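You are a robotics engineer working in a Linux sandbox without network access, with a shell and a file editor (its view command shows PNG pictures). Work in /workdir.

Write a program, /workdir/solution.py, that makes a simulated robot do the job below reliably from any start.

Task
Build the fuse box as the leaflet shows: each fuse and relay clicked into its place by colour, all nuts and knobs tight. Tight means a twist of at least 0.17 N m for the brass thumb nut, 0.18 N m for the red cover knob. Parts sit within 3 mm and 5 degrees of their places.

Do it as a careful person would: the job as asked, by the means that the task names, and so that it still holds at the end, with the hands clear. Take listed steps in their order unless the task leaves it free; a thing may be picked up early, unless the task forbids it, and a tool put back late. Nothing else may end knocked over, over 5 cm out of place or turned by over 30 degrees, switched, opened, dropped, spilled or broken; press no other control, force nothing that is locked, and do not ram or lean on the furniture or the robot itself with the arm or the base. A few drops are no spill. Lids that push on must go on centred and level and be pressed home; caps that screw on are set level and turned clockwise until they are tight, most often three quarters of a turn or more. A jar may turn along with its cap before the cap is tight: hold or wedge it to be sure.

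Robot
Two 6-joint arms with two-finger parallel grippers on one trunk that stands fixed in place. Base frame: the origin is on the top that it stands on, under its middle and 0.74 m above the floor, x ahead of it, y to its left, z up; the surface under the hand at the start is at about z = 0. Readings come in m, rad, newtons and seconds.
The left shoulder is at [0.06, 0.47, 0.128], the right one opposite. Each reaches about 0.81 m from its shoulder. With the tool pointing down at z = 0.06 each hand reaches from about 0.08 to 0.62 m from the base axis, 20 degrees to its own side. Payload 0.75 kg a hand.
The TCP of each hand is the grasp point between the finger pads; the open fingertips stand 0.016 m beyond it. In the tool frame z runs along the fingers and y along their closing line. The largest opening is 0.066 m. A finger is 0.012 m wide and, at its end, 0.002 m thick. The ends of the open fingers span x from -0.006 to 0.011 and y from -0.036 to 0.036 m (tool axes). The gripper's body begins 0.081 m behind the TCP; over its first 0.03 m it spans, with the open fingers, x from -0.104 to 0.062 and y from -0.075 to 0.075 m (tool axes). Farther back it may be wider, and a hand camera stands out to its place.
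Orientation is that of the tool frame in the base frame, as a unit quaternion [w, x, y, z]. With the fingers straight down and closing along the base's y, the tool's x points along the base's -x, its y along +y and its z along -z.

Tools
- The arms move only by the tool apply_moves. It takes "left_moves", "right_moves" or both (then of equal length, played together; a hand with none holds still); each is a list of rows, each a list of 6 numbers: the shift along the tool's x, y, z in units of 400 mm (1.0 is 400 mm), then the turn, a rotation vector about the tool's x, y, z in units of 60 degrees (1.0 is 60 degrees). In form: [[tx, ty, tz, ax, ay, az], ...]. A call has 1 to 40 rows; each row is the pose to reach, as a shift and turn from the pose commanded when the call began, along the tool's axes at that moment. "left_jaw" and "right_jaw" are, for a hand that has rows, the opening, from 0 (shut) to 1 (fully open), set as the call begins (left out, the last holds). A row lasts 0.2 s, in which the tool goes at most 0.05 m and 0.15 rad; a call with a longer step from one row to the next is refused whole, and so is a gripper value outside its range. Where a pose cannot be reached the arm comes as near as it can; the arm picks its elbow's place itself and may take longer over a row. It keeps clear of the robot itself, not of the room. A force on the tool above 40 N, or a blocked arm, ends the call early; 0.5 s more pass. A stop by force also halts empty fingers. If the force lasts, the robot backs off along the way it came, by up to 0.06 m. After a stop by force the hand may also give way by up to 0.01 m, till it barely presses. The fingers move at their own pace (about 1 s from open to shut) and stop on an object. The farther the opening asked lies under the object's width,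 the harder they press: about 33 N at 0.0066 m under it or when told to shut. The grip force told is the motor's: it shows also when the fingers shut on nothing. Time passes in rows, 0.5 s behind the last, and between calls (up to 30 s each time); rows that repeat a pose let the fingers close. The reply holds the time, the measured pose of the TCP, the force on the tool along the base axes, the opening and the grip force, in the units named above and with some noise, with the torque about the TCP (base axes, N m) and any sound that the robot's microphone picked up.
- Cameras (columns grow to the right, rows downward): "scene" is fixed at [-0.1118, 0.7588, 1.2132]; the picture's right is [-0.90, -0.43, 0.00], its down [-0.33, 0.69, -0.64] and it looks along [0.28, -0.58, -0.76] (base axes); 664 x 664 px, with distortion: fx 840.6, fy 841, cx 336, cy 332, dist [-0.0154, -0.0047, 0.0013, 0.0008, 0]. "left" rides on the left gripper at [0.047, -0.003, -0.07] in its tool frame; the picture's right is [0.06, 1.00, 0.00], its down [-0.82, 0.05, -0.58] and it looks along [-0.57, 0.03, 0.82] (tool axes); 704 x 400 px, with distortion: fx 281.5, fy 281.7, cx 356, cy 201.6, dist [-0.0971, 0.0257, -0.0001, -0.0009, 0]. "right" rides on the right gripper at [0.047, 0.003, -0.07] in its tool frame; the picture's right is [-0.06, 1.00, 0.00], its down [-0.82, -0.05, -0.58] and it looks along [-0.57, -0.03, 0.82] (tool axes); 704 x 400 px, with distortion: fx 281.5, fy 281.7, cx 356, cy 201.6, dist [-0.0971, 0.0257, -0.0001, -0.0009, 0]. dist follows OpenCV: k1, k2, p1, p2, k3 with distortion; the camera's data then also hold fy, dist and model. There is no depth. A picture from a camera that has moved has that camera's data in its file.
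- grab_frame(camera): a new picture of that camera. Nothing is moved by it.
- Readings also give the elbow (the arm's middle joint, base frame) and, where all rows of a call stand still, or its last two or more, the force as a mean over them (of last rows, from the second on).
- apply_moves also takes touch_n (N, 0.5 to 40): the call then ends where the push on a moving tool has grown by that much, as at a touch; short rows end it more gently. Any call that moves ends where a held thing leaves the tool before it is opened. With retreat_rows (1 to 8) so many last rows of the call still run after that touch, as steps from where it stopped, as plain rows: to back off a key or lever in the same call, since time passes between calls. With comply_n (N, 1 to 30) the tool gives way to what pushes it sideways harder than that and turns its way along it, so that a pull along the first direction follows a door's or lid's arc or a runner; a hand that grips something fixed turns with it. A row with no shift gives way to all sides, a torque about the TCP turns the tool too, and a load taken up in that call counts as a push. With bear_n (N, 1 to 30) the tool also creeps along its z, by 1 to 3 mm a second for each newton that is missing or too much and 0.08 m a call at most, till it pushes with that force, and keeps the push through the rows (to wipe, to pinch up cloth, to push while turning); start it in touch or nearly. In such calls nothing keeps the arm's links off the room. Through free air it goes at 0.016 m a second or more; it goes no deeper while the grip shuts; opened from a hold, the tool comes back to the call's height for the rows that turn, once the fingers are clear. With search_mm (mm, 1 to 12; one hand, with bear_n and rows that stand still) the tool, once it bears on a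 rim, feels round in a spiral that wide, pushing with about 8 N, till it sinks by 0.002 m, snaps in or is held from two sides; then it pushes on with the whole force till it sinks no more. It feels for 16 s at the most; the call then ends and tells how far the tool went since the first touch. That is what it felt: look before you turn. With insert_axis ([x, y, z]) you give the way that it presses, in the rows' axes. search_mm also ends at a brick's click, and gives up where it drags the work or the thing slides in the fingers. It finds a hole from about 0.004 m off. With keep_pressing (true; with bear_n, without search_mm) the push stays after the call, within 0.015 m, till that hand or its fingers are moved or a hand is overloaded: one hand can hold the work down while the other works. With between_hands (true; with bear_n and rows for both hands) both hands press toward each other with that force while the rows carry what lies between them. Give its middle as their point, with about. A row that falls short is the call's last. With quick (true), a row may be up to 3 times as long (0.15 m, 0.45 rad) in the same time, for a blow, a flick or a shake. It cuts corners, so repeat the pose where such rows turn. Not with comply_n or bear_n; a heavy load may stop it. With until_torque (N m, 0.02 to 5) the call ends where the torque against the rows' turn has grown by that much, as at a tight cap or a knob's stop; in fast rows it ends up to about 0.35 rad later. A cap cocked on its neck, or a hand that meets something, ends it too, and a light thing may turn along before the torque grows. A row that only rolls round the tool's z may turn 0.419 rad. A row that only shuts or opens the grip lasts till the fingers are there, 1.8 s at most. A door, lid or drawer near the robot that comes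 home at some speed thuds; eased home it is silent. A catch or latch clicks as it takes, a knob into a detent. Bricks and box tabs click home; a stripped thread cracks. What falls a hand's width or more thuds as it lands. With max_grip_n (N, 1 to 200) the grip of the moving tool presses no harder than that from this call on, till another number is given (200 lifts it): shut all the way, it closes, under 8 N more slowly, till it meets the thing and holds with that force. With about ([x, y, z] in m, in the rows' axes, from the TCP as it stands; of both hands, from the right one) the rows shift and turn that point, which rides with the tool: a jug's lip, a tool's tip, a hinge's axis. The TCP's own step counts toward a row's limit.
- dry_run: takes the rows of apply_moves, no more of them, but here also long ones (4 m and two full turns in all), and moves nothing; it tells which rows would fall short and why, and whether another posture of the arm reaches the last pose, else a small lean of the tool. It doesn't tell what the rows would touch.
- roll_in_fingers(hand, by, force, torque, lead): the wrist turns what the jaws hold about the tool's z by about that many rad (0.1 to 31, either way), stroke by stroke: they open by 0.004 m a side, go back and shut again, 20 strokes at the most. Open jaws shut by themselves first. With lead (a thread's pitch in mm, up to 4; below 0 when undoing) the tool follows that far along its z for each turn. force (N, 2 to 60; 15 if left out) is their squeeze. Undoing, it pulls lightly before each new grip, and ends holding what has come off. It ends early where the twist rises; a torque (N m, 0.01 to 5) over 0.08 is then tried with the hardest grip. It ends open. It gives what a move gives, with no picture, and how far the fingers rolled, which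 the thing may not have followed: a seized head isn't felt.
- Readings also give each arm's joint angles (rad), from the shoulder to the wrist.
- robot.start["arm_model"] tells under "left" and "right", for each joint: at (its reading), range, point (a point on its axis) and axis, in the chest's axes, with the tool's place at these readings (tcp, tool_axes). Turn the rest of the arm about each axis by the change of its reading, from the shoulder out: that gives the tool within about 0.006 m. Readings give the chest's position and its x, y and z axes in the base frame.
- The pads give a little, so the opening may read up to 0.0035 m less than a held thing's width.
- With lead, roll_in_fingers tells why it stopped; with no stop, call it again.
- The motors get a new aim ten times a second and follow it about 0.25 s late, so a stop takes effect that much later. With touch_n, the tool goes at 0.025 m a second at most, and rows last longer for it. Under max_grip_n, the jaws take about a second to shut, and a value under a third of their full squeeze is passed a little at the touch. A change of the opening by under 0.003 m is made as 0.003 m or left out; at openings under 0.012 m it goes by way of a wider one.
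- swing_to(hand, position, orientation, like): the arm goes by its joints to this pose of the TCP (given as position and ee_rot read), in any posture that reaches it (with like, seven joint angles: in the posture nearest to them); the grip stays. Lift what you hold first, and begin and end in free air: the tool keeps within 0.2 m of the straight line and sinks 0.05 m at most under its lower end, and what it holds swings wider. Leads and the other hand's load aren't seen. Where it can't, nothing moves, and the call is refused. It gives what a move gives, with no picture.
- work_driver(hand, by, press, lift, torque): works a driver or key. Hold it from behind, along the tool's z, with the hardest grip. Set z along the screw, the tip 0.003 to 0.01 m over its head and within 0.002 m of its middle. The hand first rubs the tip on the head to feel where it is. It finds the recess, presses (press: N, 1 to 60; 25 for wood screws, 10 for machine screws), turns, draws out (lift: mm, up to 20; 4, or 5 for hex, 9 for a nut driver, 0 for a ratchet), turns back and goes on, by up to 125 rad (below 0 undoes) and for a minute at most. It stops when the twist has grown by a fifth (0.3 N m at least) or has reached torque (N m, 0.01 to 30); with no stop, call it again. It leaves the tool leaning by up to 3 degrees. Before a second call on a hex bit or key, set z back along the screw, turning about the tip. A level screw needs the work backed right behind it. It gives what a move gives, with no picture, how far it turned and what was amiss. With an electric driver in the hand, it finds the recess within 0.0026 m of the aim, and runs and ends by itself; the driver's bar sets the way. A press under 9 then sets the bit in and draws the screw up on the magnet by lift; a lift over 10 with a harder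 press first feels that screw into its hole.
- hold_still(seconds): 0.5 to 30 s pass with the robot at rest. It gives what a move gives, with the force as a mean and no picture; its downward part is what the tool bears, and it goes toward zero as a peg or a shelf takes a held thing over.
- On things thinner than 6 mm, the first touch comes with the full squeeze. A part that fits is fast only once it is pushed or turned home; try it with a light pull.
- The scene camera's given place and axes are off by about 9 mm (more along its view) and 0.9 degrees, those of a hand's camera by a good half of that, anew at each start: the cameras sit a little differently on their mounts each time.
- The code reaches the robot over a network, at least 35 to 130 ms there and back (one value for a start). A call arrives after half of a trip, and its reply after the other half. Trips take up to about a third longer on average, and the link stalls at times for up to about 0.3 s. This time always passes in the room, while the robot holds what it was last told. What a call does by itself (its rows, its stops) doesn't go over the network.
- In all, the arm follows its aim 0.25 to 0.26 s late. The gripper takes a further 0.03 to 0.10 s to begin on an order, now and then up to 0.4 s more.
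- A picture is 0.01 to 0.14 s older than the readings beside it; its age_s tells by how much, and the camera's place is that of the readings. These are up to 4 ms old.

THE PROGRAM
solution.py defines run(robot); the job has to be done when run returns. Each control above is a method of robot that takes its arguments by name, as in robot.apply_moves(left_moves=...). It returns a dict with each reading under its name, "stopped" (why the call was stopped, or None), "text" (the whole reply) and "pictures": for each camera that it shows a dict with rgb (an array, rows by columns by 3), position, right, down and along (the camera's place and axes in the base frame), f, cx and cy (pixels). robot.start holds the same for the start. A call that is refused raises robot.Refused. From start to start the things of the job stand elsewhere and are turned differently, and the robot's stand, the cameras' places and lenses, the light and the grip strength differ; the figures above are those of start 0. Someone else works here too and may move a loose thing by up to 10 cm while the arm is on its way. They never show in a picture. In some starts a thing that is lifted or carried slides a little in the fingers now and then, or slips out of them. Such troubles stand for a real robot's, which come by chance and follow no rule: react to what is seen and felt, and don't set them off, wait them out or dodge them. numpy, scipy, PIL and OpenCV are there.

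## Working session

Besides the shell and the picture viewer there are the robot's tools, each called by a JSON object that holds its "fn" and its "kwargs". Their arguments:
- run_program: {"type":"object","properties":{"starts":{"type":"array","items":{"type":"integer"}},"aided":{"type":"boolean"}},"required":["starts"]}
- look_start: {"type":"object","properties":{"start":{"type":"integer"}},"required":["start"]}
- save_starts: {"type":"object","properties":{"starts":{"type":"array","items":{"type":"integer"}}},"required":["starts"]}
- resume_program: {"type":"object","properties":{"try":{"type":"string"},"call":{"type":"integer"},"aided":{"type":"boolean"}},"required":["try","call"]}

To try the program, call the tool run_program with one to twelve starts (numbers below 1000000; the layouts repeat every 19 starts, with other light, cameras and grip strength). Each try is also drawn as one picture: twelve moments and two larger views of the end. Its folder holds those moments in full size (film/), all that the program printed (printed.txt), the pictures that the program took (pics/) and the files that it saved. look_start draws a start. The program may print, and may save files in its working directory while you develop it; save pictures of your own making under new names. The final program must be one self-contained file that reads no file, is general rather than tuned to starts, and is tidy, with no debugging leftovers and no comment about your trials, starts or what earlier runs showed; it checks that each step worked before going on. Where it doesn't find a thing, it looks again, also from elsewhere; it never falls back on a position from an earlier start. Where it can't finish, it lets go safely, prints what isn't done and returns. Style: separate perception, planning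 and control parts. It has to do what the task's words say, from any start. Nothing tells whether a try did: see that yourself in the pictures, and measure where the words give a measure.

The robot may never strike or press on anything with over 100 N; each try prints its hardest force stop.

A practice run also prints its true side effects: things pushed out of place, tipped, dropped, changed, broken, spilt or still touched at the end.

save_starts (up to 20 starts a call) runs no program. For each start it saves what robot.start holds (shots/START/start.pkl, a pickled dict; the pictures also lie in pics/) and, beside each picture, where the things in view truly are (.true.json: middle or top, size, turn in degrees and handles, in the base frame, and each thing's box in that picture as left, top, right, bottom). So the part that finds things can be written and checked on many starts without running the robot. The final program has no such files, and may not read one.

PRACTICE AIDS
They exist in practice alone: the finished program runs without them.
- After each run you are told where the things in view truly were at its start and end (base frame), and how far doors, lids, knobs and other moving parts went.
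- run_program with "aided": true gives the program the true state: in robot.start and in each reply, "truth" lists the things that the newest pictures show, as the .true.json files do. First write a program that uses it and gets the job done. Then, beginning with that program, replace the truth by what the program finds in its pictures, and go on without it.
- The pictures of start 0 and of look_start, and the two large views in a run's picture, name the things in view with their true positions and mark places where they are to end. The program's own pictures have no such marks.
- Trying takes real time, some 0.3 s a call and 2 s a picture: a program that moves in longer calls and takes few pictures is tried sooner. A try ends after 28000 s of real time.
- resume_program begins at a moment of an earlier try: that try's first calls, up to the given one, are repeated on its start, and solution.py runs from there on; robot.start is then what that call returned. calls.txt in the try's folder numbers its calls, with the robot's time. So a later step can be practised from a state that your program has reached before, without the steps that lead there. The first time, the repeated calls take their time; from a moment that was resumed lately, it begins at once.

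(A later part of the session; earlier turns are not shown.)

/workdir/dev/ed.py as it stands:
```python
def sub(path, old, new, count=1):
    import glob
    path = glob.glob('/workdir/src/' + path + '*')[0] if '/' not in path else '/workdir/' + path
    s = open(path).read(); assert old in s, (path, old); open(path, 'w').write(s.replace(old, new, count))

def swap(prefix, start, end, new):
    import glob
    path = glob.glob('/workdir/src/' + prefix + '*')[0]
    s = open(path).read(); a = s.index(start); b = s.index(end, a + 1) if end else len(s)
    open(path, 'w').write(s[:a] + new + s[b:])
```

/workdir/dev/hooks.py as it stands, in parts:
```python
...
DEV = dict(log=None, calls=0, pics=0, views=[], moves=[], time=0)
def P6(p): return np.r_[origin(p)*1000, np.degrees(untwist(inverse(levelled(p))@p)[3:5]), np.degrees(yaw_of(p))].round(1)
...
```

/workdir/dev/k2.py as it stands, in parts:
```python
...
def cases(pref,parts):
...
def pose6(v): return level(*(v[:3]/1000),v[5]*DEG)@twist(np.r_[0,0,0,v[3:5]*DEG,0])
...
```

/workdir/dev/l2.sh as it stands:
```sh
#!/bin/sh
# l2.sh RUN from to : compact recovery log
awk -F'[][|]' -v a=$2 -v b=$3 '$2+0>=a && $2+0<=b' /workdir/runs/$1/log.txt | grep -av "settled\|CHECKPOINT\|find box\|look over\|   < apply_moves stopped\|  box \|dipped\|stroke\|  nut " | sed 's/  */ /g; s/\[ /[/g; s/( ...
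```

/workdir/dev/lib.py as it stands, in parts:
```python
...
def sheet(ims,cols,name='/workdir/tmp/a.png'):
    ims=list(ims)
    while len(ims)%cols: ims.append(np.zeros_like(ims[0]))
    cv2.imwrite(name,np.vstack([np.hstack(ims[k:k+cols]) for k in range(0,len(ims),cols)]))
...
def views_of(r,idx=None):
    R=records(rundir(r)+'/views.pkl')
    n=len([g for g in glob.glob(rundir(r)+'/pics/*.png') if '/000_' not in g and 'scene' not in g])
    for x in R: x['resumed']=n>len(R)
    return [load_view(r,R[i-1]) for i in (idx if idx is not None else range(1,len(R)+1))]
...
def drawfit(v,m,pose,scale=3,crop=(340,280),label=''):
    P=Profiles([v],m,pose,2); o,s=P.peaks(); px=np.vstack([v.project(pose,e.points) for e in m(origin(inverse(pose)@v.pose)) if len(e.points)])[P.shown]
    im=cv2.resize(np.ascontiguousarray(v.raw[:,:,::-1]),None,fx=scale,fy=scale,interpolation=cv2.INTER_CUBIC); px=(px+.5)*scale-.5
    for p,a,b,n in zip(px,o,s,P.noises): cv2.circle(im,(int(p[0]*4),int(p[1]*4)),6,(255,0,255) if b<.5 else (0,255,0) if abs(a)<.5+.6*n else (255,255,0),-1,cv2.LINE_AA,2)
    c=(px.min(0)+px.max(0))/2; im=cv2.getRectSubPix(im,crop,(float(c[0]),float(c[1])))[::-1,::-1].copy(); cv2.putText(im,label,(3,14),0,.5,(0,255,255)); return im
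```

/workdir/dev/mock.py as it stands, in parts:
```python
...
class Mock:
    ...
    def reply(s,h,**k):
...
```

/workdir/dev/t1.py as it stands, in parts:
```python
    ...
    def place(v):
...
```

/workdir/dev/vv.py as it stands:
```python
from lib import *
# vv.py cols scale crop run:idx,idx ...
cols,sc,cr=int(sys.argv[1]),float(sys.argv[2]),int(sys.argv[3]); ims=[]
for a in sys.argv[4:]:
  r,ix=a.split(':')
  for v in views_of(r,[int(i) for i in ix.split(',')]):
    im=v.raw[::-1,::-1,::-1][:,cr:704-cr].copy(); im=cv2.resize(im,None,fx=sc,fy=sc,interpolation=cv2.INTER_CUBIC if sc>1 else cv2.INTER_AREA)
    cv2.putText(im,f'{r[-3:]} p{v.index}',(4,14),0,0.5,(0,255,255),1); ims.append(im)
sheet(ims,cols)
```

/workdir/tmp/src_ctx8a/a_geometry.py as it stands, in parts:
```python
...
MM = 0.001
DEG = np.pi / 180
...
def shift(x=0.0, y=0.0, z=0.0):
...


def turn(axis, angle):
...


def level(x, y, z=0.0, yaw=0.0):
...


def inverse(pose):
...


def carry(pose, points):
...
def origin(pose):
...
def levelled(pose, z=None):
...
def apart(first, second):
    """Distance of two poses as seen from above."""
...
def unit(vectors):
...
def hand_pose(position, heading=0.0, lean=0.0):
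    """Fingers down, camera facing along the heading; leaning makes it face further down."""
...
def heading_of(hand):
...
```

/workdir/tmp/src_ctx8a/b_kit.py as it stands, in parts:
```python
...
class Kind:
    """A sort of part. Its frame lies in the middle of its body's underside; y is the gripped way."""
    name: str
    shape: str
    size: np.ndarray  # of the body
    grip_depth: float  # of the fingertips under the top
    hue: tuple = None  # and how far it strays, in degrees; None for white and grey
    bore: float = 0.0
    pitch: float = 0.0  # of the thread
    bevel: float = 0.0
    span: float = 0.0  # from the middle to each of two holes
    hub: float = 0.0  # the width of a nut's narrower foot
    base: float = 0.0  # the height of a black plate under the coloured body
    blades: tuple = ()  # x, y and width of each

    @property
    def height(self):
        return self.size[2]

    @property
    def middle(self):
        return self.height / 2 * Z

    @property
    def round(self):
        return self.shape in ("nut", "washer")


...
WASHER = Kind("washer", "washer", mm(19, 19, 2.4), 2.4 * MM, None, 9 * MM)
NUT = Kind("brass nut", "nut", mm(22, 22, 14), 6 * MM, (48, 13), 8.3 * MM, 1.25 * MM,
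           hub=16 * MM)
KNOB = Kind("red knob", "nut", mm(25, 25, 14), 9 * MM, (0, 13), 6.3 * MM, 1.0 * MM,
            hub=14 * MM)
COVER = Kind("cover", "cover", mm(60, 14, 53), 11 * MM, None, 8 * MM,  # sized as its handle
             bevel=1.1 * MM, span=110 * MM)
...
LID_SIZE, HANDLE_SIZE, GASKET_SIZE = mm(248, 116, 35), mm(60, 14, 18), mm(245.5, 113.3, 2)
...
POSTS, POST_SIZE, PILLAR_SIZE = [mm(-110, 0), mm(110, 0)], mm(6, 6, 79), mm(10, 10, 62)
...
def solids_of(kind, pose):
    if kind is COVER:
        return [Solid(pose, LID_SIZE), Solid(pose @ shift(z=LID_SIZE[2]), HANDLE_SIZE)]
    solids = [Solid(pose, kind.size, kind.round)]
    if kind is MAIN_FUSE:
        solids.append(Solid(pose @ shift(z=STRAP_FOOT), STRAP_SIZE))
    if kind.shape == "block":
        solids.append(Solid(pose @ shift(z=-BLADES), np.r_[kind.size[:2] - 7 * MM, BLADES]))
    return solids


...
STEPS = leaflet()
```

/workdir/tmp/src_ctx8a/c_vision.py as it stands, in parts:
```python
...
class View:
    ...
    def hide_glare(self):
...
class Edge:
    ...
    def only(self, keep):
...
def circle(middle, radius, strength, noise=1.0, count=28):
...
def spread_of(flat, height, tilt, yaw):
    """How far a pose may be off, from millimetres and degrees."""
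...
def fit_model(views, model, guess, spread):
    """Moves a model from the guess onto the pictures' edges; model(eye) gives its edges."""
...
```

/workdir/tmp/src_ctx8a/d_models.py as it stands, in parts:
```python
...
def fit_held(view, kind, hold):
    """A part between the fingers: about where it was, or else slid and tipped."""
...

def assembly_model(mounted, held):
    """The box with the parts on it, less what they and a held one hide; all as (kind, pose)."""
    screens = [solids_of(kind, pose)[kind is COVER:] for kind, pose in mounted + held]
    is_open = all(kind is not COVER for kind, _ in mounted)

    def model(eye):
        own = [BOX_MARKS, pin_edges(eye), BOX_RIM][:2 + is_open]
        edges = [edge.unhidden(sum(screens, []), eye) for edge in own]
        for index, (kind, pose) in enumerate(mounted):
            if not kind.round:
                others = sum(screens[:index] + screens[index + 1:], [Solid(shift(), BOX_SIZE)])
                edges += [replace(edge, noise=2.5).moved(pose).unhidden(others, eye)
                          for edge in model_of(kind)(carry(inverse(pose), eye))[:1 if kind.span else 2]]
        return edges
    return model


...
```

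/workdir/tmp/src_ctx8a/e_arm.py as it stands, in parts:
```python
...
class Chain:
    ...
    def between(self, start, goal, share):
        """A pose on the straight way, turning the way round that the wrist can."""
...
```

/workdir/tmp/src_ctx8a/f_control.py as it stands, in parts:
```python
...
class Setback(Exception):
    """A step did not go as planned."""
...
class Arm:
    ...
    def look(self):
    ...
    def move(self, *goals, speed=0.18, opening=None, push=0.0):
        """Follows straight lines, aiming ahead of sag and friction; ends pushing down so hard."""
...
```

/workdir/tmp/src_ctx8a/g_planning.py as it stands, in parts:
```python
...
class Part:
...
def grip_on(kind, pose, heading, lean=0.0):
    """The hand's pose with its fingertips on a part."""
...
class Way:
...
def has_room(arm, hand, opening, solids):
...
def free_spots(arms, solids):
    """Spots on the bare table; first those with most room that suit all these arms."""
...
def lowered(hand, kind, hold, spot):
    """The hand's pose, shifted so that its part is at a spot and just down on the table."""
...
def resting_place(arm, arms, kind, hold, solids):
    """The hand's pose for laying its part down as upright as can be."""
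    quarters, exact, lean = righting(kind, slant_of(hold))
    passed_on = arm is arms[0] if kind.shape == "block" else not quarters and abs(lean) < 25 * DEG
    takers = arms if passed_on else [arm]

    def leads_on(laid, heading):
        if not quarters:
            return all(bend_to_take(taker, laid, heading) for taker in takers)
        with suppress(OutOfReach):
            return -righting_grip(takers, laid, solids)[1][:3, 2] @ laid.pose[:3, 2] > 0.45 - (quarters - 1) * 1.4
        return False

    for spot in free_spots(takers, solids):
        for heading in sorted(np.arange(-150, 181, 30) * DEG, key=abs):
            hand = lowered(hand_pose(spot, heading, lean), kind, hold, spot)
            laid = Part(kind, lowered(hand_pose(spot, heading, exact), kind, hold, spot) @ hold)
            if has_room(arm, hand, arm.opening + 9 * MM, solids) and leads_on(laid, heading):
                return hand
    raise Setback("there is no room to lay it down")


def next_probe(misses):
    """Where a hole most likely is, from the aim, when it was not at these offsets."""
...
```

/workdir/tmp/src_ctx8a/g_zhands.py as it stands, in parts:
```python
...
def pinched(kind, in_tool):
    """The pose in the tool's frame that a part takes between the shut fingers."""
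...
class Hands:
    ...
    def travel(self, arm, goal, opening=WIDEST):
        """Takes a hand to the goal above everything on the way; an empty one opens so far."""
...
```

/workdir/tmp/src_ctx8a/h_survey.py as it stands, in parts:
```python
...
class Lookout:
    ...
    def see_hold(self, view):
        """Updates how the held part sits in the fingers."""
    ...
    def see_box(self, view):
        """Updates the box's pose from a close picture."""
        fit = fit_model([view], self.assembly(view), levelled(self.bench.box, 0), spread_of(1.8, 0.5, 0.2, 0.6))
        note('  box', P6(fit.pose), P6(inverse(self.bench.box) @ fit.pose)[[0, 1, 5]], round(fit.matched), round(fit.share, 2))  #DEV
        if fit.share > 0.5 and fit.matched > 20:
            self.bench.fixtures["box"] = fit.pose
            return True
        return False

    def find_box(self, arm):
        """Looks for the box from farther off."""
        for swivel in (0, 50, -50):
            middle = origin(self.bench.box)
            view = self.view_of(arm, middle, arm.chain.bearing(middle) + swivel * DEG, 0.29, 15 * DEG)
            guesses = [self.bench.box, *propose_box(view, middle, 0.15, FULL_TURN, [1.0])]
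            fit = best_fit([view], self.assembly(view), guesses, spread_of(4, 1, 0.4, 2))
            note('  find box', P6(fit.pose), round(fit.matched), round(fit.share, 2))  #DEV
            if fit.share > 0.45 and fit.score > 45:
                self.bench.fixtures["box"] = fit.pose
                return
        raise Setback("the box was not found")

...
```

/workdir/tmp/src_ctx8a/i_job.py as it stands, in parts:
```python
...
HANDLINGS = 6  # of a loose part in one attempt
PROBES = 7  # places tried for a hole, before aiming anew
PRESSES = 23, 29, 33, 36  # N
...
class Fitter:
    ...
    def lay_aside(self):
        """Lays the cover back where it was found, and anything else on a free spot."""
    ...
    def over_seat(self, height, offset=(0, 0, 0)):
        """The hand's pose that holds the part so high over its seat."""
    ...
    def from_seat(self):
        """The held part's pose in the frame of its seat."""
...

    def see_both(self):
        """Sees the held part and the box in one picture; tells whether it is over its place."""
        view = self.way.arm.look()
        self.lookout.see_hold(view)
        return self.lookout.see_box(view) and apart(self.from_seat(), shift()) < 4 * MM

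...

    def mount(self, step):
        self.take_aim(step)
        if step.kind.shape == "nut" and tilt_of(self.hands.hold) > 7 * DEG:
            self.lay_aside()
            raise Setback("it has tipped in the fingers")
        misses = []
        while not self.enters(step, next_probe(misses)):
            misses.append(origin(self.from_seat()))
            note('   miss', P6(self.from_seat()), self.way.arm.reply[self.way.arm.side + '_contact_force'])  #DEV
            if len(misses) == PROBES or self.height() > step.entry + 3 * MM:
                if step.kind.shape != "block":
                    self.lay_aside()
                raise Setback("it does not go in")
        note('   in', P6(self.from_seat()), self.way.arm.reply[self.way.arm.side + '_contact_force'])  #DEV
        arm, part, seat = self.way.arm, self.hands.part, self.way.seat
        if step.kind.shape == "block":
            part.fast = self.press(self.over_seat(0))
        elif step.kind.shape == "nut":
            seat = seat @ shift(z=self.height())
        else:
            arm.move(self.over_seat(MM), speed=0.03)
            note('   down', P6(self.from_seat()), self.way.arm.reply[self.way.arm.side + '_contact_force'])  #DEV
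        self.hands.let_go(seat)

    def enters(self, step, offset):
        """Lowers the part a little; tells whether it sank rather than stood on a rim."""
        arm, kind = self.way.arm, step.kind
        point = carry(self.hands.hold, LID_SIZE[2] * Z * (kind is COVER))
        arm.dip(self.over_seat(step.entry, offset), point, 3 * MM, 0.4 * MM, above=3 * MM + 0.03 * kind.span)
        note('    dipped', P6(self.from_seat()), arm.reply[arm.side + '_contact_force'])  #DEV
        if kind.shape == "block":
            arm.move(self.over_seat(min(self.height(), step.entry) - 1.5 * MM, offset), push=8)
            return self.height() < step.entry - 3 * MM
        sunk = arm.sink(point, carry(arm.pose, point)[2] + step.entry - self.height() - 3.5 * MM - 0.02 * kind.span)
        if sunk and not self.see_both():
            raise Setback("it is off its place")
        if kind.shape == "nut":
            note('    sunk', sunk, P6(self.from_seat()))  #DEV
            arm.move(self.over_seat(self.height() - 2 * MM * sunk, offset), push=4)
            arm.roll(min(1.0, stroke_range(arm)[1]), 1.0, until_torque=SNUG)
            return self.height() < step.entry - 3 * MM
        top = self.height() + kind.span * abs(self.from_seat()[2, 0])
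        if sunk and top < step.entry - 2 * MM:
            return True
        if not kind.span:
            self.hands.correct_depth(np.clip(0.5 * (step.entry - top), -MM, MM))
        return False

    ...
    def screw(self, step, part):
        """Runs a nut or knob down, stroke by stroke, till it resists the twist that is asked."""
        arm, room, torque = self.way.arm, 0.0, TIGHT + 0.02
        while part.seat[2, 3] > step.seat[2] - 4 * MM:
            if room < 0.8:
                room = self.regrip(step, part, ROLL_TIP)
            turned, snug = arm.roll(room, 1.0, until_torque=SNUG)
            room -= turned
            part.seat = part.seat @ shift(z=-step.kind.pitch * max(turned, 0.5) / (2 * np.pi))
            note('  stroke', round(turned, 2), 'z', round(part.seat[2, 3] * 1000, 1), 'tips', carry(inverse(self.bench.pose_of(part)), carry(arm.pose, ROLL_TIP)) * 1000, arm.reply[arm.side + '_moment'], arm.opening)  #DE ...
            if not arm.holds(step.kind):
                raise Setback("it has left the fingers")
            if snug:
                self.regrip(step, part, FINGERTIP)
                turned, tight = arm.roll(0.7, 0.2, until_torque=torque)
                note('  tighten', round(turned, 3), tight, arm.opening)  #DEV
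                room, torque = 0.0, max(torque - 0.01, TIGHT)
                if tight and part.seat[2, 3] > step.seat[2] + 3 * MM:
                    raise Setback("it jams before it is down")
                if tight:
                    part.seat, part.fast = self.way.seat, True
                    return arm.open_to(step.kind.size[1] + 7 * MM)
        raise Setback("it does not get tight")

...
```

View /workdir/tmp/a.png

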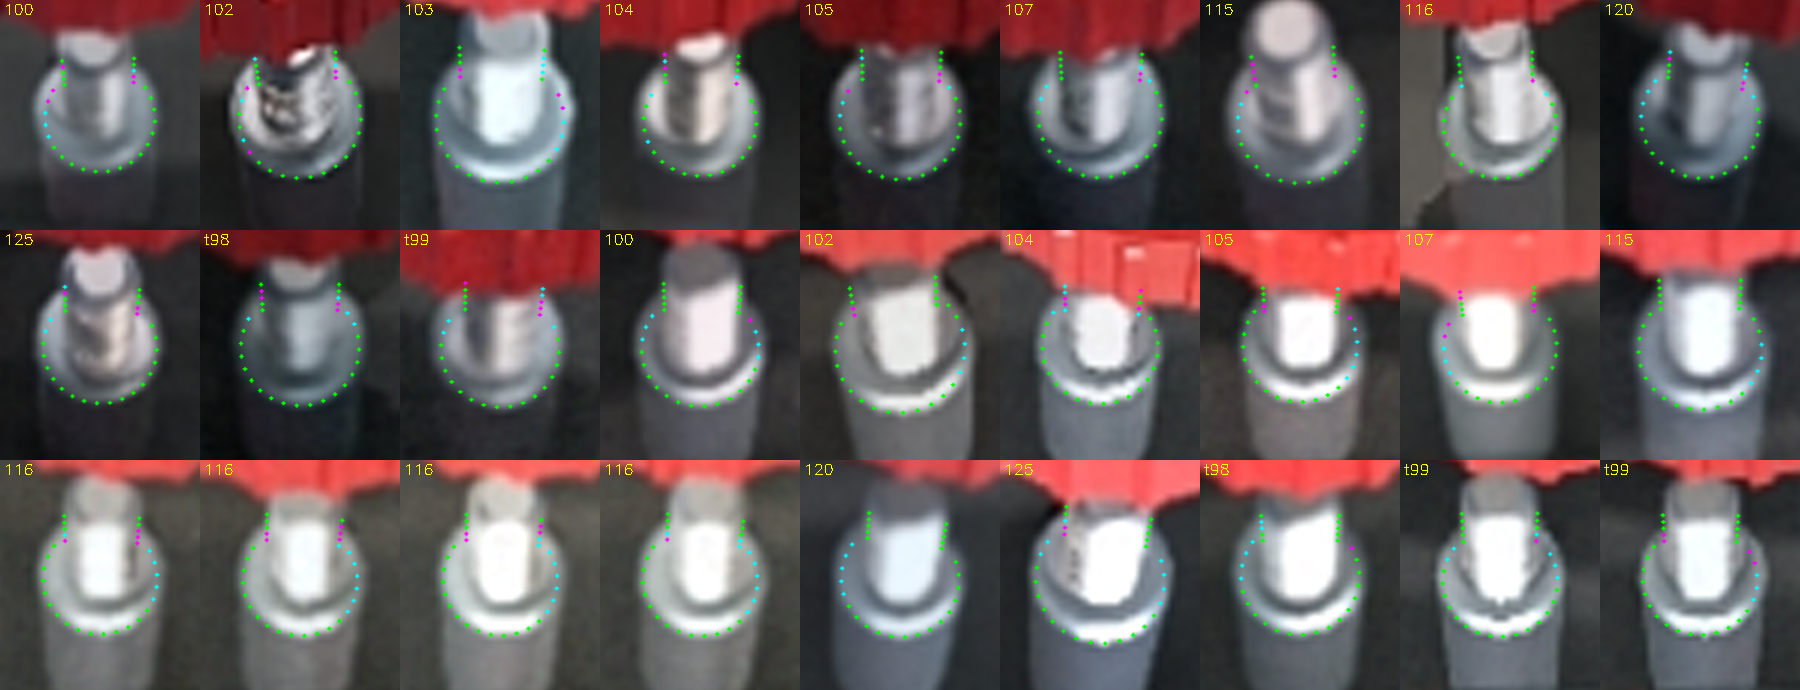

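```bash
cd /workdir/dev; cat > k5.py <<'E'
from k2 import *
note=lambda *a:None
def post_model(place,r,z):
    def m(eye):
        rim=circle(np.r_[place, z], r, bright_inside, 0.7, count=28)
        return [rim.only(rim.outward@unit((eye-np.r_[place,0])*[1,1,0])>-0.6)]
    return m
ims=[]
for part in (19,20):
  for r,n,face,p,b,dip in list(cases('022',(part,)))+list(cases('016',(part,))):
    v=views_of(r,[p])[0]; box=pose6(b); st=STEPS[n-1]
    hold=pinched(KNOB,inverse(grip_on(KNOB,np.eye(4),0))); kn=fit_held(v,KNOB,hold).pose
    out=[]
    def local(box,rr=5.4,z=61.3):
        f=fit_model([v],post_model(st.seat[:2],rr*MM,z*MM),box,np.r_[1.2*MM,1.2*MM,1e-5,1e-5,1e-5,1e-5])
        return f,(turn(Z,-face*DEG)[:3,:3]@origin(inverse(box)@f.pose))[:2]*1000
    for rr in (5.3,5.5): f,d=local(box,rr); out+=[d,round(f.share,2)]
    ims.append(drawfit(v,post_model(st.seat[:2],5.5*MM,61.3*MM),f.pose,6,(160,200),r[-3:]))
    ref=carry(local(box)[0].pose,np.r_[st.seat[:2],.0613])
    v.hide_glare()
    mounted=[(s.kind,level(*s.seat,s.facings[0]*DEG)) for s in STEPS[:n-1]]
    for tilt in (0.2,0.6):
        g=fit_model([v],assembly_model(mounted,[(KNOB,inverse(box)@kn)]),levelled(box,0),spread_of(1.8,0.5,tilt,0.6))
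        out+=['|',(turn(Z,-face*DEG)[:3,:3]@(carry(inverse(g.pose),ref)-np.r_[st.seat[:2],.0613]))*1000,P6(g.pose)[3:5]]
    print(r[-3:],n,*out)
sheet(ims,13)
E
python3 k5.py
```

```text
100 19 [-0.66 -0.53] 1.0 [-0.44 -0.4 ] 1.0 | [-0.48 -0.56  0.  ] [0.01 0.09] | [-0.44 -0.54 -0.36] [0.06 0.21]
102 19 [0.02 0.15] 0.9 [0.18 0.25] 0.85 | [0.17 0.15 0.01] [0.02 0.01] | [ 0.24  0.12 -0.17] [0.26 0.06]
103 19 [-0.46 -0.31] 0.95 [-0.25 -0.44] 1.0 | [-0.41 -0.38 -0.01] [-0.02  0.  ] | [-0.44 -0.36 -0.11] [-0.02  0.08]
104 19 [-0.02  0.2 ] 0.9 [0.15 0.32] 0.85 | [ 0.07  0.32 -0.04] [-0.02  0.02] | [ 0.1   0.32 -0.28] [-0.07  0.14]
105 19 [-0.33  0.12] 1.0 [-0.1   0.12] 0.9 | [-0.19 -0.15  0.09] [-0.03  0.06] | [-0.17 -0.08 -0.25] [-0.06  0.19]
107 19 [-0.38  0.15] 0.95 [-0.19  0.23] 0.9 | [-0.29  0.22  0.09] [-0.   -0.02] | [-0.3   0.23  0.18] [-0.03 -0.05]
115 19 [-0.39 -0.14] 0.95 [-0.19 -0.06] 1.0 | [-0.33 -0.04  0.02] [0.04 0.08] | [-0.26 -0.08 -0.48] [0.11 0.33]
116 19 [-0.32 -0.01] 1.0 [-0.1   0.06] 0.95 | [-0.18  0.08  0.04] [ 0.05 -0.02] | [-0.24  0.27 -0.02] [0.33 0.03]
120 19 [-0.39 -0.17] 1.0 [-0.19 -0.25] 1.0 | [-0.47 -0.3  -0.05] [0.01 0.  ] | [-0.44 -0.3  -0.13] [0.02 0.03]
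125 19 [-0.39  0.04] 1.0 [-0.15 -0.13] 0.84 | [-0.18 -0.02  0.01] [0.01 0.07] | [-0.14  0.05 -0.51] [0.05 0.29]
t98 19 [-0.44 -0.12] 1.0 [-0.24 -0.12] 1.0 | [-0.53 -0.24 -0.05] [0.   0.02] | [-0.34 -0.24  0.06] [ 0.06 -0.05]
t99 19 [0.53 0.1 ] 1.0 [0.78 0.14] 1.0 | [ 0.62 -0.09 -0.03] [-0.    0.01] | [ 0.58  0.1  -0.1 ] [0.04 0.05]
t57 19 [-0.64 -0.3 ] 1.0 [-0.46 -0.37] 1.0 | [-0.64 -0.53 -0.  ] [ 0.02 -0.01] | [-0.65 -0.07  0.27] [ 0.28 -0.14]
t62 19 [ 0.37 -0.28] 1.0 [ 0.61 -0.35] 1.0 | [ 0.5  -0.01 -0.11] [0.05 0.04] | [ 0.13 -0.02 -0.9 ] [0.45 0.41]
t63 19 [-0.45 -0.48] 1.0 [-0.2  -0.43] 0.89 | [-0.27 -0.36 -0.07] [0.01 0.01] | [-0.26 -0.34 -0.16] [0.04 0.06]
t70 19 [-0.27  0.43] 0.95 [-0.04  0.51] 1.0 | [-0.2   0.42 -0.03] [0.01 0.02] | [-0.18  0.43 -0.29] [0.11 0.14]
t75 19 [-0.82 -0.37] 0.85 [-0.58 -0.57] 1.0 | [-0.68 -0.53 -0.01] [0.02 0.01] | [-0.64 -0.5  -0.16] [0.13 0.09]
100 20 [ 1.03 -0.27] 1.0 [ 1.24 -0.3 ] 0.95 | [ 1.23 -0.22 -0.03] [ 0.01 -0.09] | [ 0.18 -0.04 -1.2 ] [ 0.11 -0.56]
102 20 [-0.57 -0.4 ] 1.0 [-0.34 -0.53] 0.85 | [-0.51  0.13 -0.  ] [-0.04  0.04] | [-0.59  0.43 -0.09] [-0.27 -0.1 ]
104 20 [-0.14  0.22] 1.0 [0.06 0.09] 0.85 | [-0.11  0.21 -0.03] [ 0.02 -0.14] | [-0.2   0.21 -0.97] [ 0.11 -0.59]
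105 20 [ 0.1  -0.03] 0.95 [ 0.27 -0.1 ] 0.95 | [ 0.29 -0.13 -0.01] [0.03 0.01] | [-0.07 -0.12 -0.79] [ 0.29 -0.49]
107 20 [0.19 0.16] 1.0 [0.38 0.06] 0.95 | [2.21 0.09 0.15] [-0.    0.02] | [ 0.59  0.05 -0.8 ] [-0.01 -0.42]
115 20 [-0.17 -0.06] 0.95 [ 0.01 -0.28] 0.9 | [-0.22 -0.25 -0.06] [ 0.01 -0.05] | [-0.15 -0.3  -0.26] [ 0.17 -0.11]
116 20 [1.25 0.2 ] 1.0 [1.43 0.11] 1.0 | [ 1.74  0.07 -0.06] [ 0.   -0.11] | [ 0.73 -0.18 -1.39] [ 0.14 -0.79]
116 20 [ 1.33 -0.12] 1.0 [ 1.52 -0.21] 1.0 | [ 2.18 -0.27 -0.13] [-0.01 -0.13] | [ 0.51 -0.26 -1.52] [ 0.22 -0.82]
116 20 [ 2.07 -0.26] 1.0 [ 2.26 -0.37] 1.0 | [ 1.49  0.04 -0.22] [-0.02 -0.19] | [ 0.93 -0.3  -1.5 ] [ 0.17 -0.76]
116 20 [ 2.24 -0.4 ] 1.0 [ 2.42 -0.53] 1.0 | [ 0.83  0.29 -0.31] [ 0.01 -0.22] | [ 0.76 -0.33 -1.7 ] [ 0.26 -0.85]
120 20 [0.23 0.06] 1.0 [ 0.4  -0.08] 0.95 | [ 1.26 -0.27  0.09] [ 0.05 -0.09] | [ 0.34  0.06 -1.12] [ 0.49 -0.57]
125 20 [-0.85  0.18] 1.0 [-0.64  0.19] 1.0 | [-0.75  0.1  -0.  ] [0.01 0.  ] | [-0.75  0.17 -0.04] [ 0.09 -0.01]
t98 20 [0.96 0.15] 0.95 [1.14 0.09] 0.95 | [ 1.07  0.04 -0.2 ] [ 0.   -0.07] | [ 0.97  0.08 -0.66] [ 0.13 -0.22]
t99 20 [2.41 0.13] 1.0 [2.6 0.1] 1.0 | [ 2.76  0.08 -0.09] [-0.03 -0.08] | [ 0.72 -0.18 -1.44] [-0.01 -0.76]
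t99 20 [ 1.48 -0.28] 1.0 [ 1.68 -0.35] 1.0 | [ 0.16 -0.27 -0.25] [-0.01 -0.31] | [ 0.55 -0.29 -1.52] [ 0.06 -0.81]
t57 20 [-0.77  0.19] 0.89 [-0.57  0.02] 0.84 | [-0.64  0.18 -0.01] [ 0.02 -0.07] | [-0.54  0.18 -0.36] [ 0.07 -0.21]
t62 20 [-0.43 -0.16] 1.0 [-0.23 -0.17] 1.0 | [-0.28 -0.22 -0.01] [ 0.03 -0.08] | [-0.02 -0.24 -0.83] [-0.02 -0.49]
t63 20 [ 0.27 -0.38] 1.0 [ 0.52 -0.48] 0.85 | [-0.27  0.01 -0.11] [ 0.03 -0.2 ] | [-0.15 -0.18 -1.04] [ 0.12 -0.55]
t70 20 [-0.31  0.04] 0.85 [-0.09 -0.07] 0.85 | [-0.24  0.19  0.05] [ 0.   -0.09] | [ 0.05 -0.   -0.37] [ 0.11 -0.19]
t75 20 [-0.68  0.09] 0.84 [-0.51 -0.09] 1.0 | [-0.44 -0.09  0.02] [ 0.01 -0.08] | [-0.48 -0.07 -0.23] [ 0.05 -0.17]
```

```bash
cd /workdir/dev; cat ed.py; cat > p11.py <<'E'
from ed import *
sub('b_','''    pitch: float = 0.0  # of the thread
''','''    pitch: float = 0.0  # of the thread
    thread: float = 0.0  # the height over the seat at which the thread takes
''')
sub('b_','''8.3 * MM, 1.25 * MM,
           hub=16 * MM)''','''8.3 * MM,
           pitch=1.25 * MM, thread=7.4 * MM, hub=16 * MM)''')
sub('b_','''6.3 * MM, 1.0 * MM,
            hub=14 * MM)''','''6.3 * MM,
            pitch=1.0 * MM, thread=6 * MM, hub=14 * MM)''')
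sub('d_','''def assembly_model(''','''def pillar_model(eye):
    """The rim of the nearer pillar's top, but for the side behind its post."""
    middle = np.r_[POSTS[int(eye[0] > 0)], PILLAR_SIZE[2] - 0.7 * MM]
    rim = circle(middle, PILLAR_SIZE[0] / 2 + 0.5 * MM, bright_inside, 0.7)
    return [rim.only(rim.outward @ unit((eye - middle) * [1, 1, 0]) > -0.6)]


def assembly_model(''')
sub('h_','spread_of(1.8, 0.5, 0.2, 0.6)','spread_of(1.8, 0.5, 0.45, 0.6)')
sub('h_','''    def find_box(self, arm):''','''    def see_pillar(self, view):
        """Shifts the box's pose so that it is most exact at the post under the hand."""
        fit = fit_model([view], pillar_model, self.bench.box, spread_of(1.2, 0.01, 0.001, 0.001))
        note('  pillar', P6(inverse(self.bench.box) @ fit.pose)[:2], round(fit.share, 2))  #DEV
        if fit.share > 0.75:
            self.bench.fixtures["box"] = between(self.bench.box, fit.pose, 0.75)

    def find_box(self, arm):''')
swap('i_','    def see_both(self):','    def mount(self, step):','''    def see_both(self, view):
        """Sees the held part and the box in one picture; tells whether it is over its place."""
        self.lookout.see_hold(view)
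        return self.lookout.see_box(view) and apart(self.from_seat(), shift()) < 4 * MM

    def take_aim(self, step):
        arm, kind = self.way.arm, step.kind
        hover = 1.2 * kind.size[0] if kind.round else 47 * MM if kind is COVER else 12 * MM
        for attempt in range(4):
            self.hands.travel(arm, self.over_seat(step.entry + hover))
            view = arm.look()
            if self.see_both(view):
                if kind is KNOB:
                    self.lookout.see_pillar(view)
                return
            if attempt == 1:
                self.lookout.find_box(arm)
        raise Setback("its place does not show")

''')
swap('i_','        misses = []\n','        arm, part, seat = self.way.arm','''        if not self.finds_hole(step):
            if step.kind.shape != "block":
                self.lay_aside()
            raise Setback("it does not go in")
        note('   in', P6(self.from_seat()), self.way.arm.reply[self.way.arm.side + '_contact_force'])  #DEV
''')
sub('i_','seat = seat @ shift(z=self.height())','seat = seat @ shift(z=step.kind.thread)')
swap('i_','    def enters(self, step, offset):','        if kind.shape == "block":\n            arm.move(self.over_seat(min','''    def finds_hole(self, step):
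        """Sets the part down at its place and round about, till it goes in."""
        arm, kind, misses = self.way.arm, step.kind, []
        for _ in range(PROBES):
            offset, point = next_probe(misses), carry(self.hands.hold, LID_SIZE[2] * Z * (kind is COVER))
            arm.dip(self.over_seat(step.entry, offset), point, 3 * MM, 0.4 * MM, above=3 * MM + 0.03 * kind.span)
            note('    dipped', P6(self.from_seat()), arm.reply[arm.side + '_contact_force'])  #DEV
            misses.append((offset + origin(self.from_seat())) / 2)
            if self.enters(step, offset, point):
                return True
            note('   miss', P6(self.from_seat()), arm.reply[arm.side + '_contact_force'])  #DEV
            if self.height() > step.entry + 3 * MM:
                break
        return False

    def enters(self, step, offset, point):
        """Lowers the part a little more; tells whether it sank rather than stood on a rim."""
        arm, kind = self.way.arm, step.kind
''')
sub('i_','PROBES = 7 ','PROBES = 11 ')
sub('i_','if tight and part.seat[2, 3] > step.seat[2] + 3 * MM:','if tight and part.seat[2, 3] > step.seat[2] + 2.5 * MM:')
swap('g_p','''    for spot in free_spots(takers, solids):''','''    raise Setback("there is no room to lay it down")''','''    swivels = np.array([0, -30, 30, -60, 60]) * DEG
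    for about, spot, swivel in product((0, np.pi), free_spots(takers, solids), swivels):
        heading = heading_of(arm.pose) + about + swivel
        hand = lowered(hand_pose(spot, heading, lean), kind, hold, spot)
        laid = Part(kind, lowered(hand_pose(spot, heading, exact), kind, hold, spot) @ hold)
        if has_room(arm, hand, arm.opening + 9 * MM, solids) and leads_on(laid, heading):
            return hand
''')
E
cd ..; dev/l2.sh 022_start100 60 110; dev/l2.sh 022_start120 60 110;  dev/l2.sh 022_start107 60 100
```

```text
def sub(path, old, new, count=1):
    import glob
    path = glob.glob('/workdir/src/' + path + '*')[0] if '/' not in path else '/workdir/' + path
    s = open(path).read(); assert old in s, (path, old); open(path, 'w').write(s.replace(old, new, count))

def swap(prefix, start, end, new):
    import glob
    path = glob.glob('/workdir/src/' + prefix + '*')[0]
    s = open(path).read(); a = s.index(start); b = s.index(end, a + 1) if end else len(s)
    open(path, 'w').write(s[:a] + new + s[b:])
[66|p27|190s] grasp main fuse tips [-0.46 0.1 0.72] w 0.018 25
[71|p28|205s] laid main fuse [289 30 -0.1 0.2 -0. 0.2] lean 0 [-0.2, 0.9, -0.7]
[74|p28|209s] STEP part 1 (main fuse) right 0.0 90
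[77|p29|219s] locate main fuse [288 30 -0.8 -0. 0.1 0.2] [-1.4 0.03 -0.79] 92 1.0
[77|p29|219s] room 34
[84|p29|230s] grasp main fuse tips [-0.65 0.58 2.19] w 0.018 25
[87|p30|236s] hold [0.4 -0.1 0.2 0. 0.5 -0.2] 69 0.96
[94|p31|244s] hold [-0. 0. 0.2 0. 0.1 -0.1] 64 0.89
[94|p31|244s] in [-0.4 -1. 13 -1.5 0.7 -0.2] [-1.9, -1.9, -2.3]
[95|p31|247s] down [0.3 0.6 1. 0.1 -0.1 -0.2] [2.7, 2.5, 0.1]
[99|p32|251s] seated? main fuse [-0. 0.6 0.2 -0.3 0.1 -0.1] 81 [0.88, 0.46, 0.56, 0.56, 0.46]
[102|p33|260s] locate washer [421 127 6.7 -0. 0. 0. ] [0.06 -0.03 -0.02] 48 1.0
[102|p33|260s] room 2.7
[109|p33|272s] grasp washer tips [0.12 -1.31 0.54] w 0.017 14
[65|p27|185s] grasp main fuse tips [1.19 0.67 -0.2 ] w 0.0179 32
[70|p28|201s] laid main fuse [159 -19 1.4 -0. -0.1 0.2] lean 0 [-0.4, 5.5, -1.3]
[73|p28|205s] STEP part 1 (main fuse) right 0.0 90
[76|p29|216s] locate main fuse [160 -17 -0.9 -0. 0.1 1.1] [0.86 2.65 -0.88] 89 0.98
[76|p29|216s] room 39
[82|p29|225s] grasp main fuse tips [-0.59 0.24 0.43] w 0.0179 32
[85|p30|231s] hold [0.4 -0.1 -0.4 0. 0.4 -0.2] 66 0.95
[93|p31|241s] hold [-0. -0. 0.1 -0. -0.2 -0. ] 61 0.87
[93|p31|241s] in [-1.1 -0.9 13 -1.3 0.8 0. ] [-1.7, -2.5, -2.2]
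[94|p31|243s] down [0.1 0.3 1.1 0. 0.1 -0. ] [2.0, 1.0, -1.5]
[98|p32|248s] seated? main fuse [-0.2 0.4 -0. -0.1 0.2 -0.1] 78 [0.86, 0.46, 0.55, 0.45, 0.42]
[101|p33|257s] locate washer [418 127 5.8 -0. -0. 179] [-0.01 -0.52 -0.06] 48 1.0
[101|p33|257s] room 1.8
[63|p27|186s] grasp main fuse tips [-0.05 -0.4 1.12] w 0.0179 33
[68|p28|200s] laid main fuse [379 -0.4 0.4 -0.2 0.1 -30 ] lean 0 [-1.0, 0.7, -0.9]
[71|p28|205s] STEP part 1 (main fuse) right 0.0 -90
[74|p29|216s] locate main fuse [379 -0.1 1.8 0. 0. -30 ] [-0.89 0.27 1.81] 87 0.97
[74|p29|216s] room 30
[81|p29|227s] grasp main fuse tips [0.12 -0.07 3. ] w 0.0179 33
[84|p30|233s] hold [-0.5 0.1 2. -0. 0.4 -0.1] 72 0.97
[91|p31|242s] hold [-0.2 -0. 0.5 -0. 0.6 0. ] 65 0.88
[91|p31|242s] in [0.8 0.8 11 1.3 -0.3 0.1] [1.7, 3.9, -0.7]
[92|p31|244s] down [0.1 -0.2 0.8 -0.1 -0.1 0.1] [2.0, 4.0, 0.0]
[96|p32|248s] seated? main fuse [0.3 -0.1 0.1 0.1 0.5 -0.2] 74 [0.82, 0.38, 0.54, 0.57, 0.43]
[99|p33|260s] locate washer [407 161 17 0. -0. -179] [0.57 0.95 0. ] 48 1.0
[99|p33|260s] room 6.3
```

```bash
cd /workdir/dev; cat >> p11.py <<'E'
sub('i_','if sunk and not self.see_both():','if sunk and not self.see_both(arm.look()):')
E
python3 p11.py; grep -n "see_both\|see_box\|def \|^class" mock.py | head -40; cd ..; dev/l2.sh 021_start90 440 620 120 | head -50
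```

```text
5:class Mock:
7:    def __init__(s,n):
10:    def reply(s,h,**k):
13:    def swing_to(s,hand,position,orientation,like):
15:    def grab_frame(s,camera): s.pics+=1; return s.start
16:    def apply_moves(s,**k):
46:def mv(s,*g,**k): s.robot.pushing=k.get('push',0)>10; _mv(s,*g,**k); s.robot.pushing=False if not k.get('push') else s.robot.pushing
49:def tr(s,goals,speed):
55:def sc(s,step,part): part.seat=s.way.seat@shift(z=.002); return _sc(s,step,part)
[440|p126|1236s] hold [0.1 -0. 0. 0. -0.6 -0. ] 36 0.75
[440|p126|1236s] in [-1.1 -0.4 10 -0.9 0.8 0. ] [-1.1, -1.7, -2.7]
[441|p126|1238s] down [0.1 0.5 0.4 -0.2 0.1 -0. ] [-0.4, -0.4, -1.9]
[445|p127|1242s] seated? washer [0. 0.6 0.1 -0.1 0. 0. ] 39 [0.81, 0.39, 0.39]
[445|p127|1242s] DONE part 2 (washer)
[448|p128|1250s] locate brass nut [398 190 5.9 -0. 0. -49] [0.42 -0.33 0.51] 50 0.94
[448|p128|1250s] room 9.9
[453|p128|1258s] grasp brass nut tips [-0.03 0.27 -0.04] w 0.022 24
[457|p128|1267s] SABOTAGE [326 67 93 0.1 6.3 -39]
[457|p128|1267s] SETBACK part 4 (brass nut) let fall on purpose
[470|p132|1300s] discovered brass nut [208 30 9.98] [0.28 0.96 0.01] 111 0.73 59
[476|p135|1318s] discovered brass nut [208 31 11] [-1. 0.01 0. ] 164 0.7 73
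[480|p137|1331s] locate brass nut [208 24 10 0.6 90 90] [0.27 0.1 -0.9 ] 86 0.64
[480|p137|1331s] RIGHTING [-1. 0.01 -0. ] left -90 20 0.032
[480|p137|1331s] room -3.3
[480|p137|1331s] CORNERED the fingers have no room round it
[480|p137|1331s] DRAW left [49 49 0. ] -30 25
[493|p140|1364s] discovered brass nut [215 41 10] [1. -0. 0.] 194 0.81 127
[499|p143|1379s] discovered brass nut [215 41 11] [1. -0. -0.] 179 0.77 106
[503|p145|1392s] locate brass nut [216 33 11 -0. -90 -86] [-0.05 -0.34 0.47] 104 0.75
[503|p145|1392s] RIGHTING [1. -0. -0.02] left -87 -20 0.027
[503|p145|1392s] room -6.1
[503|p145|1392s] CORNERED the fingers have no room round it
[503|p145|1392s] DRAW left [28 28 0. ] 0 25
[516|p148|1426s] discovered brass nut [215 41 10] [1. -0. -0.] 175 0.74 97
[522|p151|1441s] discovered brass nut [215 40 11] [-1. -0.01 0.01] 196 0.85 140
[526|p153|1454s] locate brass nut [216 33 11 -1.2 90 93] [-0.09 -0.04 0.21] 101 0.75
[526|p153|1454s] RIGHTING [-1. -0.01 -0. ] left -86 -20 0.027
[526|p153|1454s] room -6.3
[526|p153|1454s] CORNERED the fingers have no room round it
[526|p153|1454s] DRAW left [28 28 0. ] 0 25
[543|p156|1493s] discovered brass nut [215 40 10] [-1. 0.01 -0.02] 182 0.77 107
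[549|p159|1508s] discovered brass nut [215 40 11 ] [-1. 0.02 -0. ] 187 0.81 122
[553|p161|1521s] locate brass nut [216 34 11 1.6 90 94] [0.09 0.07 0.08] 108 0.78
[553|p161|1521s] RIGHTING [-1. 0.02 -0. ] left -86 -20 0.027
[553|p161|1521s] room -6.3
[553|p161|1521s] CORNERED the fingers have no room round it
[553|p161|1521s] DRAW left [28 28 0. ] 0 25
[567|p164|1556s] discovered brass nut [215 40 10] [-0.98 -0.22 -0.05] 176 0.74 93
[573|p167|1570s] discovered brass nut [215 41 11] [-1. -0.01 0.01] 182 0.78 111
[577|p169|1583s] locate brass nut [216 34 11 -1.2 90 93] [0.08 -0.12 0.32] 107 0.77
[577|p169|1583s] RIGHTING [-1. -0.01 -0.01] left -86 -20 0.027
[577|p169|1583s] room -6.1
[577|p169|1583s] CORNERED the fingers have no room round it
[577|p169|1583s] DRAW left [28 28 0. ] 0 25
[590|p172|1617s] discovered brass nut [215 40 10] [-1. -0.01 -0.04] 181 0.76 103
[590|p172|1617s] discovered brass nut [170 -80 46] [-0.87 -0.11 -0.49] 65 0.43 10
[596|p175|1634s] discovered brass nut [215 40 11] [1. -0. 0.] 183 0.79 113
[600|p177|1647s] locate brass nut [216 33 11 -0.1 -90 -85] [0.22 -0.05 -0.15] 110 0.79
[600|p177|1647s] RIGHTING [1. -0. -0.] left -86 -20 0.027
```

```bash
cd /workdir/dev; python3 vv.py 3 0.7 60 021_start90:138,141,144 021_start96:$(grep -a "cannot be got at\|fell short" ../runs/021_start96/log.txt | head -1 | sed 's/^\[[0-9]*|p\([0-9]*\).*/\1/') 021_start90:$(grep -a "cannot be got at\|fell short" ../runs/021_start90/log.txt | head -1 | sed 's/^\[[0-9]*|p\([0-9]*\).*/\1/') 021_start91:$(grep -a "cannot be got at\|fell short" ../runs/021_start91/log.txt | tail -1 | sed 's/^\[[0-9]*|p\([0-9]*\).*/\1/'); cat ../exp/drop2.py
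```

```text
ATTEMPTS = 4
import builtins
print = lambda *a, **k: builtins.print(*a, **k) if k else None
_travel = Hands.travel
def travel(self, arm, goal, opening=WIDEST):
    rng = DEV.get('rng')
    if self.part and DEV.get('armed') and apart(arm.pose, goal) > .06:
        DEV['armed'] -= 1
        if not DEV['armed']:
            load = np.vstack([gripper_points(arm.opening), points_of(self.part.kind, self.hold)])
            way = route(arm, goal, load, self.bench.solids(self.part)); k = rng.integers(1, len(way) - 1)
            low = carry(way[k - 1], FINGERTIP)[2] > .12
            if low: k = 1
            arm.move(*way[:k]); arm.move(between(way[k - 1], way[k], .3), opening=arm.opening + .007); arm.shut()
            note('SABOTAGE', P6(self.held_pose)); raise Setback('let fall on purpose')
    _travel(self, arm, goal, opening)
Hands.travel = travel
def run(robot):
    robot = Spy(robot); F = Fitter(robot); out = []
    rng = DEV['rng'] = np.random.default_rng(int(np.asarray(robot.start['pictures']['scene']['rgb']).sum()) % 100000)
    F.hands.begin(); F.lookout.survey_right(); F.lookout.survey_left()
    numbers = PLANS[rng.integers(len(PLANS))]
    for number in numbers:
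        step = STEPS[number - 1]; DEV['armed'] = 1; t = DEV['time']
        try: checkpoint(F, str(step)); F.complete(step); out.append(f'{number}:{DEV["time"] - t:.0f}s'); note('DONE', step)
        except Exception as e:
            out.append(f'{number}:FAIL'); note('FAILED', step, e if isinstance(e, F.troubles) else traceback.format_exc())
            with suppress(*F.troubles):
                if F.hands.part: F.hands.let_go()
                F.hands.withdraw()
            if step.kind is COVER: break
    F.leave(); builtins.print(*out)
PLANS = [(10, 11, 6, 1, 2, 4), (12, 13, 9, 18, 19)]
```

View /workdir/tmp/a.png

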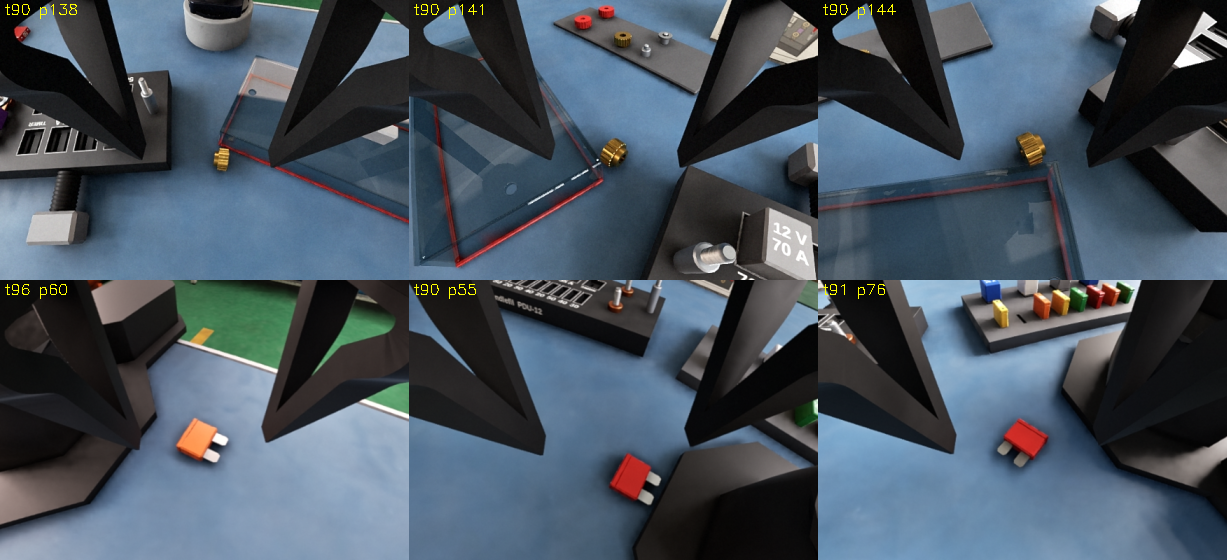

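```bash
cd /workdir; for f in runs/*/log.txt; do if ! grep -aq SABOTAGE $f; then awk -v f=$(basename $(dirname $f)) '/CHECKPOINT.*part|STEP/{s=$0} / grasp /{g++; gl=$1} /left the tool/&&/</{print f, $1, "grasp#" g, gl, substr(s,index(s," ")+1,40), $6,$7,$8}' $f; fi; done; echo; grep -a "slid?" runs/016*/log.txt runs/022*/log.txt | sed 's/  */ /g' | awk '{ if ($(NF-1) > $NF+0.17) print }' | cut -c6-110
```

```text
007_start2 [114|p28|232s] grasp#   row 5 (right
007_start7 [148|p33|306s] grasp#   row 18 (right
011_start2 [311|p12|600s] grasp#   row 6 (right
013_start19 [119|p33|279s] grasp#3 [107|p32|251s] STEP part 2 (washer) right 0.0 90.0 row 2 (right
013_start22 [112|p32|272s] grasp#4 [111|p32|271s] STEP part 2 (washer) right 0.0 90.0 row 3 (right
014_start38 [355|p66|683s] grasp#11 [354|p66|682s] STEP part 5 (brass nut) right 0.0 180.0 row 4 (right
014_start39 [268|p57|561s] grasp#9 [262|p55|553s] STEP part 4 (brass nut) right 0.0 180.0 row 5 (right
014_start42 [371|p68|737s] grasp#11 [365|p66|728s] STEP part 5 (brass nut) right 0.0 180.0 row 8 (right
014_start43 [276|p56|553s] grasp#9 [270|p54|542s] STEP part 4 (brass nut) right 0.0 180.0 row 6 (right
014_start44 [262|p57|529s] grasp#9 [256|p55|521s] STEP part 4 (brass nut) right 0.0 180.0 row 6 (right
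014_start45 [267|p54|543s] grasp#9 [266|p54|542s] STEP part 4 (brass nut) right 0.0 180.0 row 3 (right
015_start53 [118|p34|280s] grasp#4 [116|p34|276s] STEP part 2 (washer) right 0.0 90.0 row 7 (right
016_start60 [149|p40|338s] grasp#5 [145|p39|330s] CHECKPOINT 132 part 3 (washer) row 4 (left
016_start60 [318|p63|683s] grasp#10 [316|p63|677s] STEP part 5 (brass nut) right 0.0 180.0 row 12 (right
016_start61 [457|p77|952s] grasp#14 [455|p77|948s] STEP part 9 (white relay) right 0.0 180. row 8 (right
016_start74 [394|p71|825s] grasp#11 [392|p71|820s] STEP part 6 (grey relay) right 0.0 180.0 row 8 (right
022_start100 [315|p58|653s] grasp#9 [314|p58|652s] CHECKPOINT 297 part 5 (brass nut) row 5 (left
```

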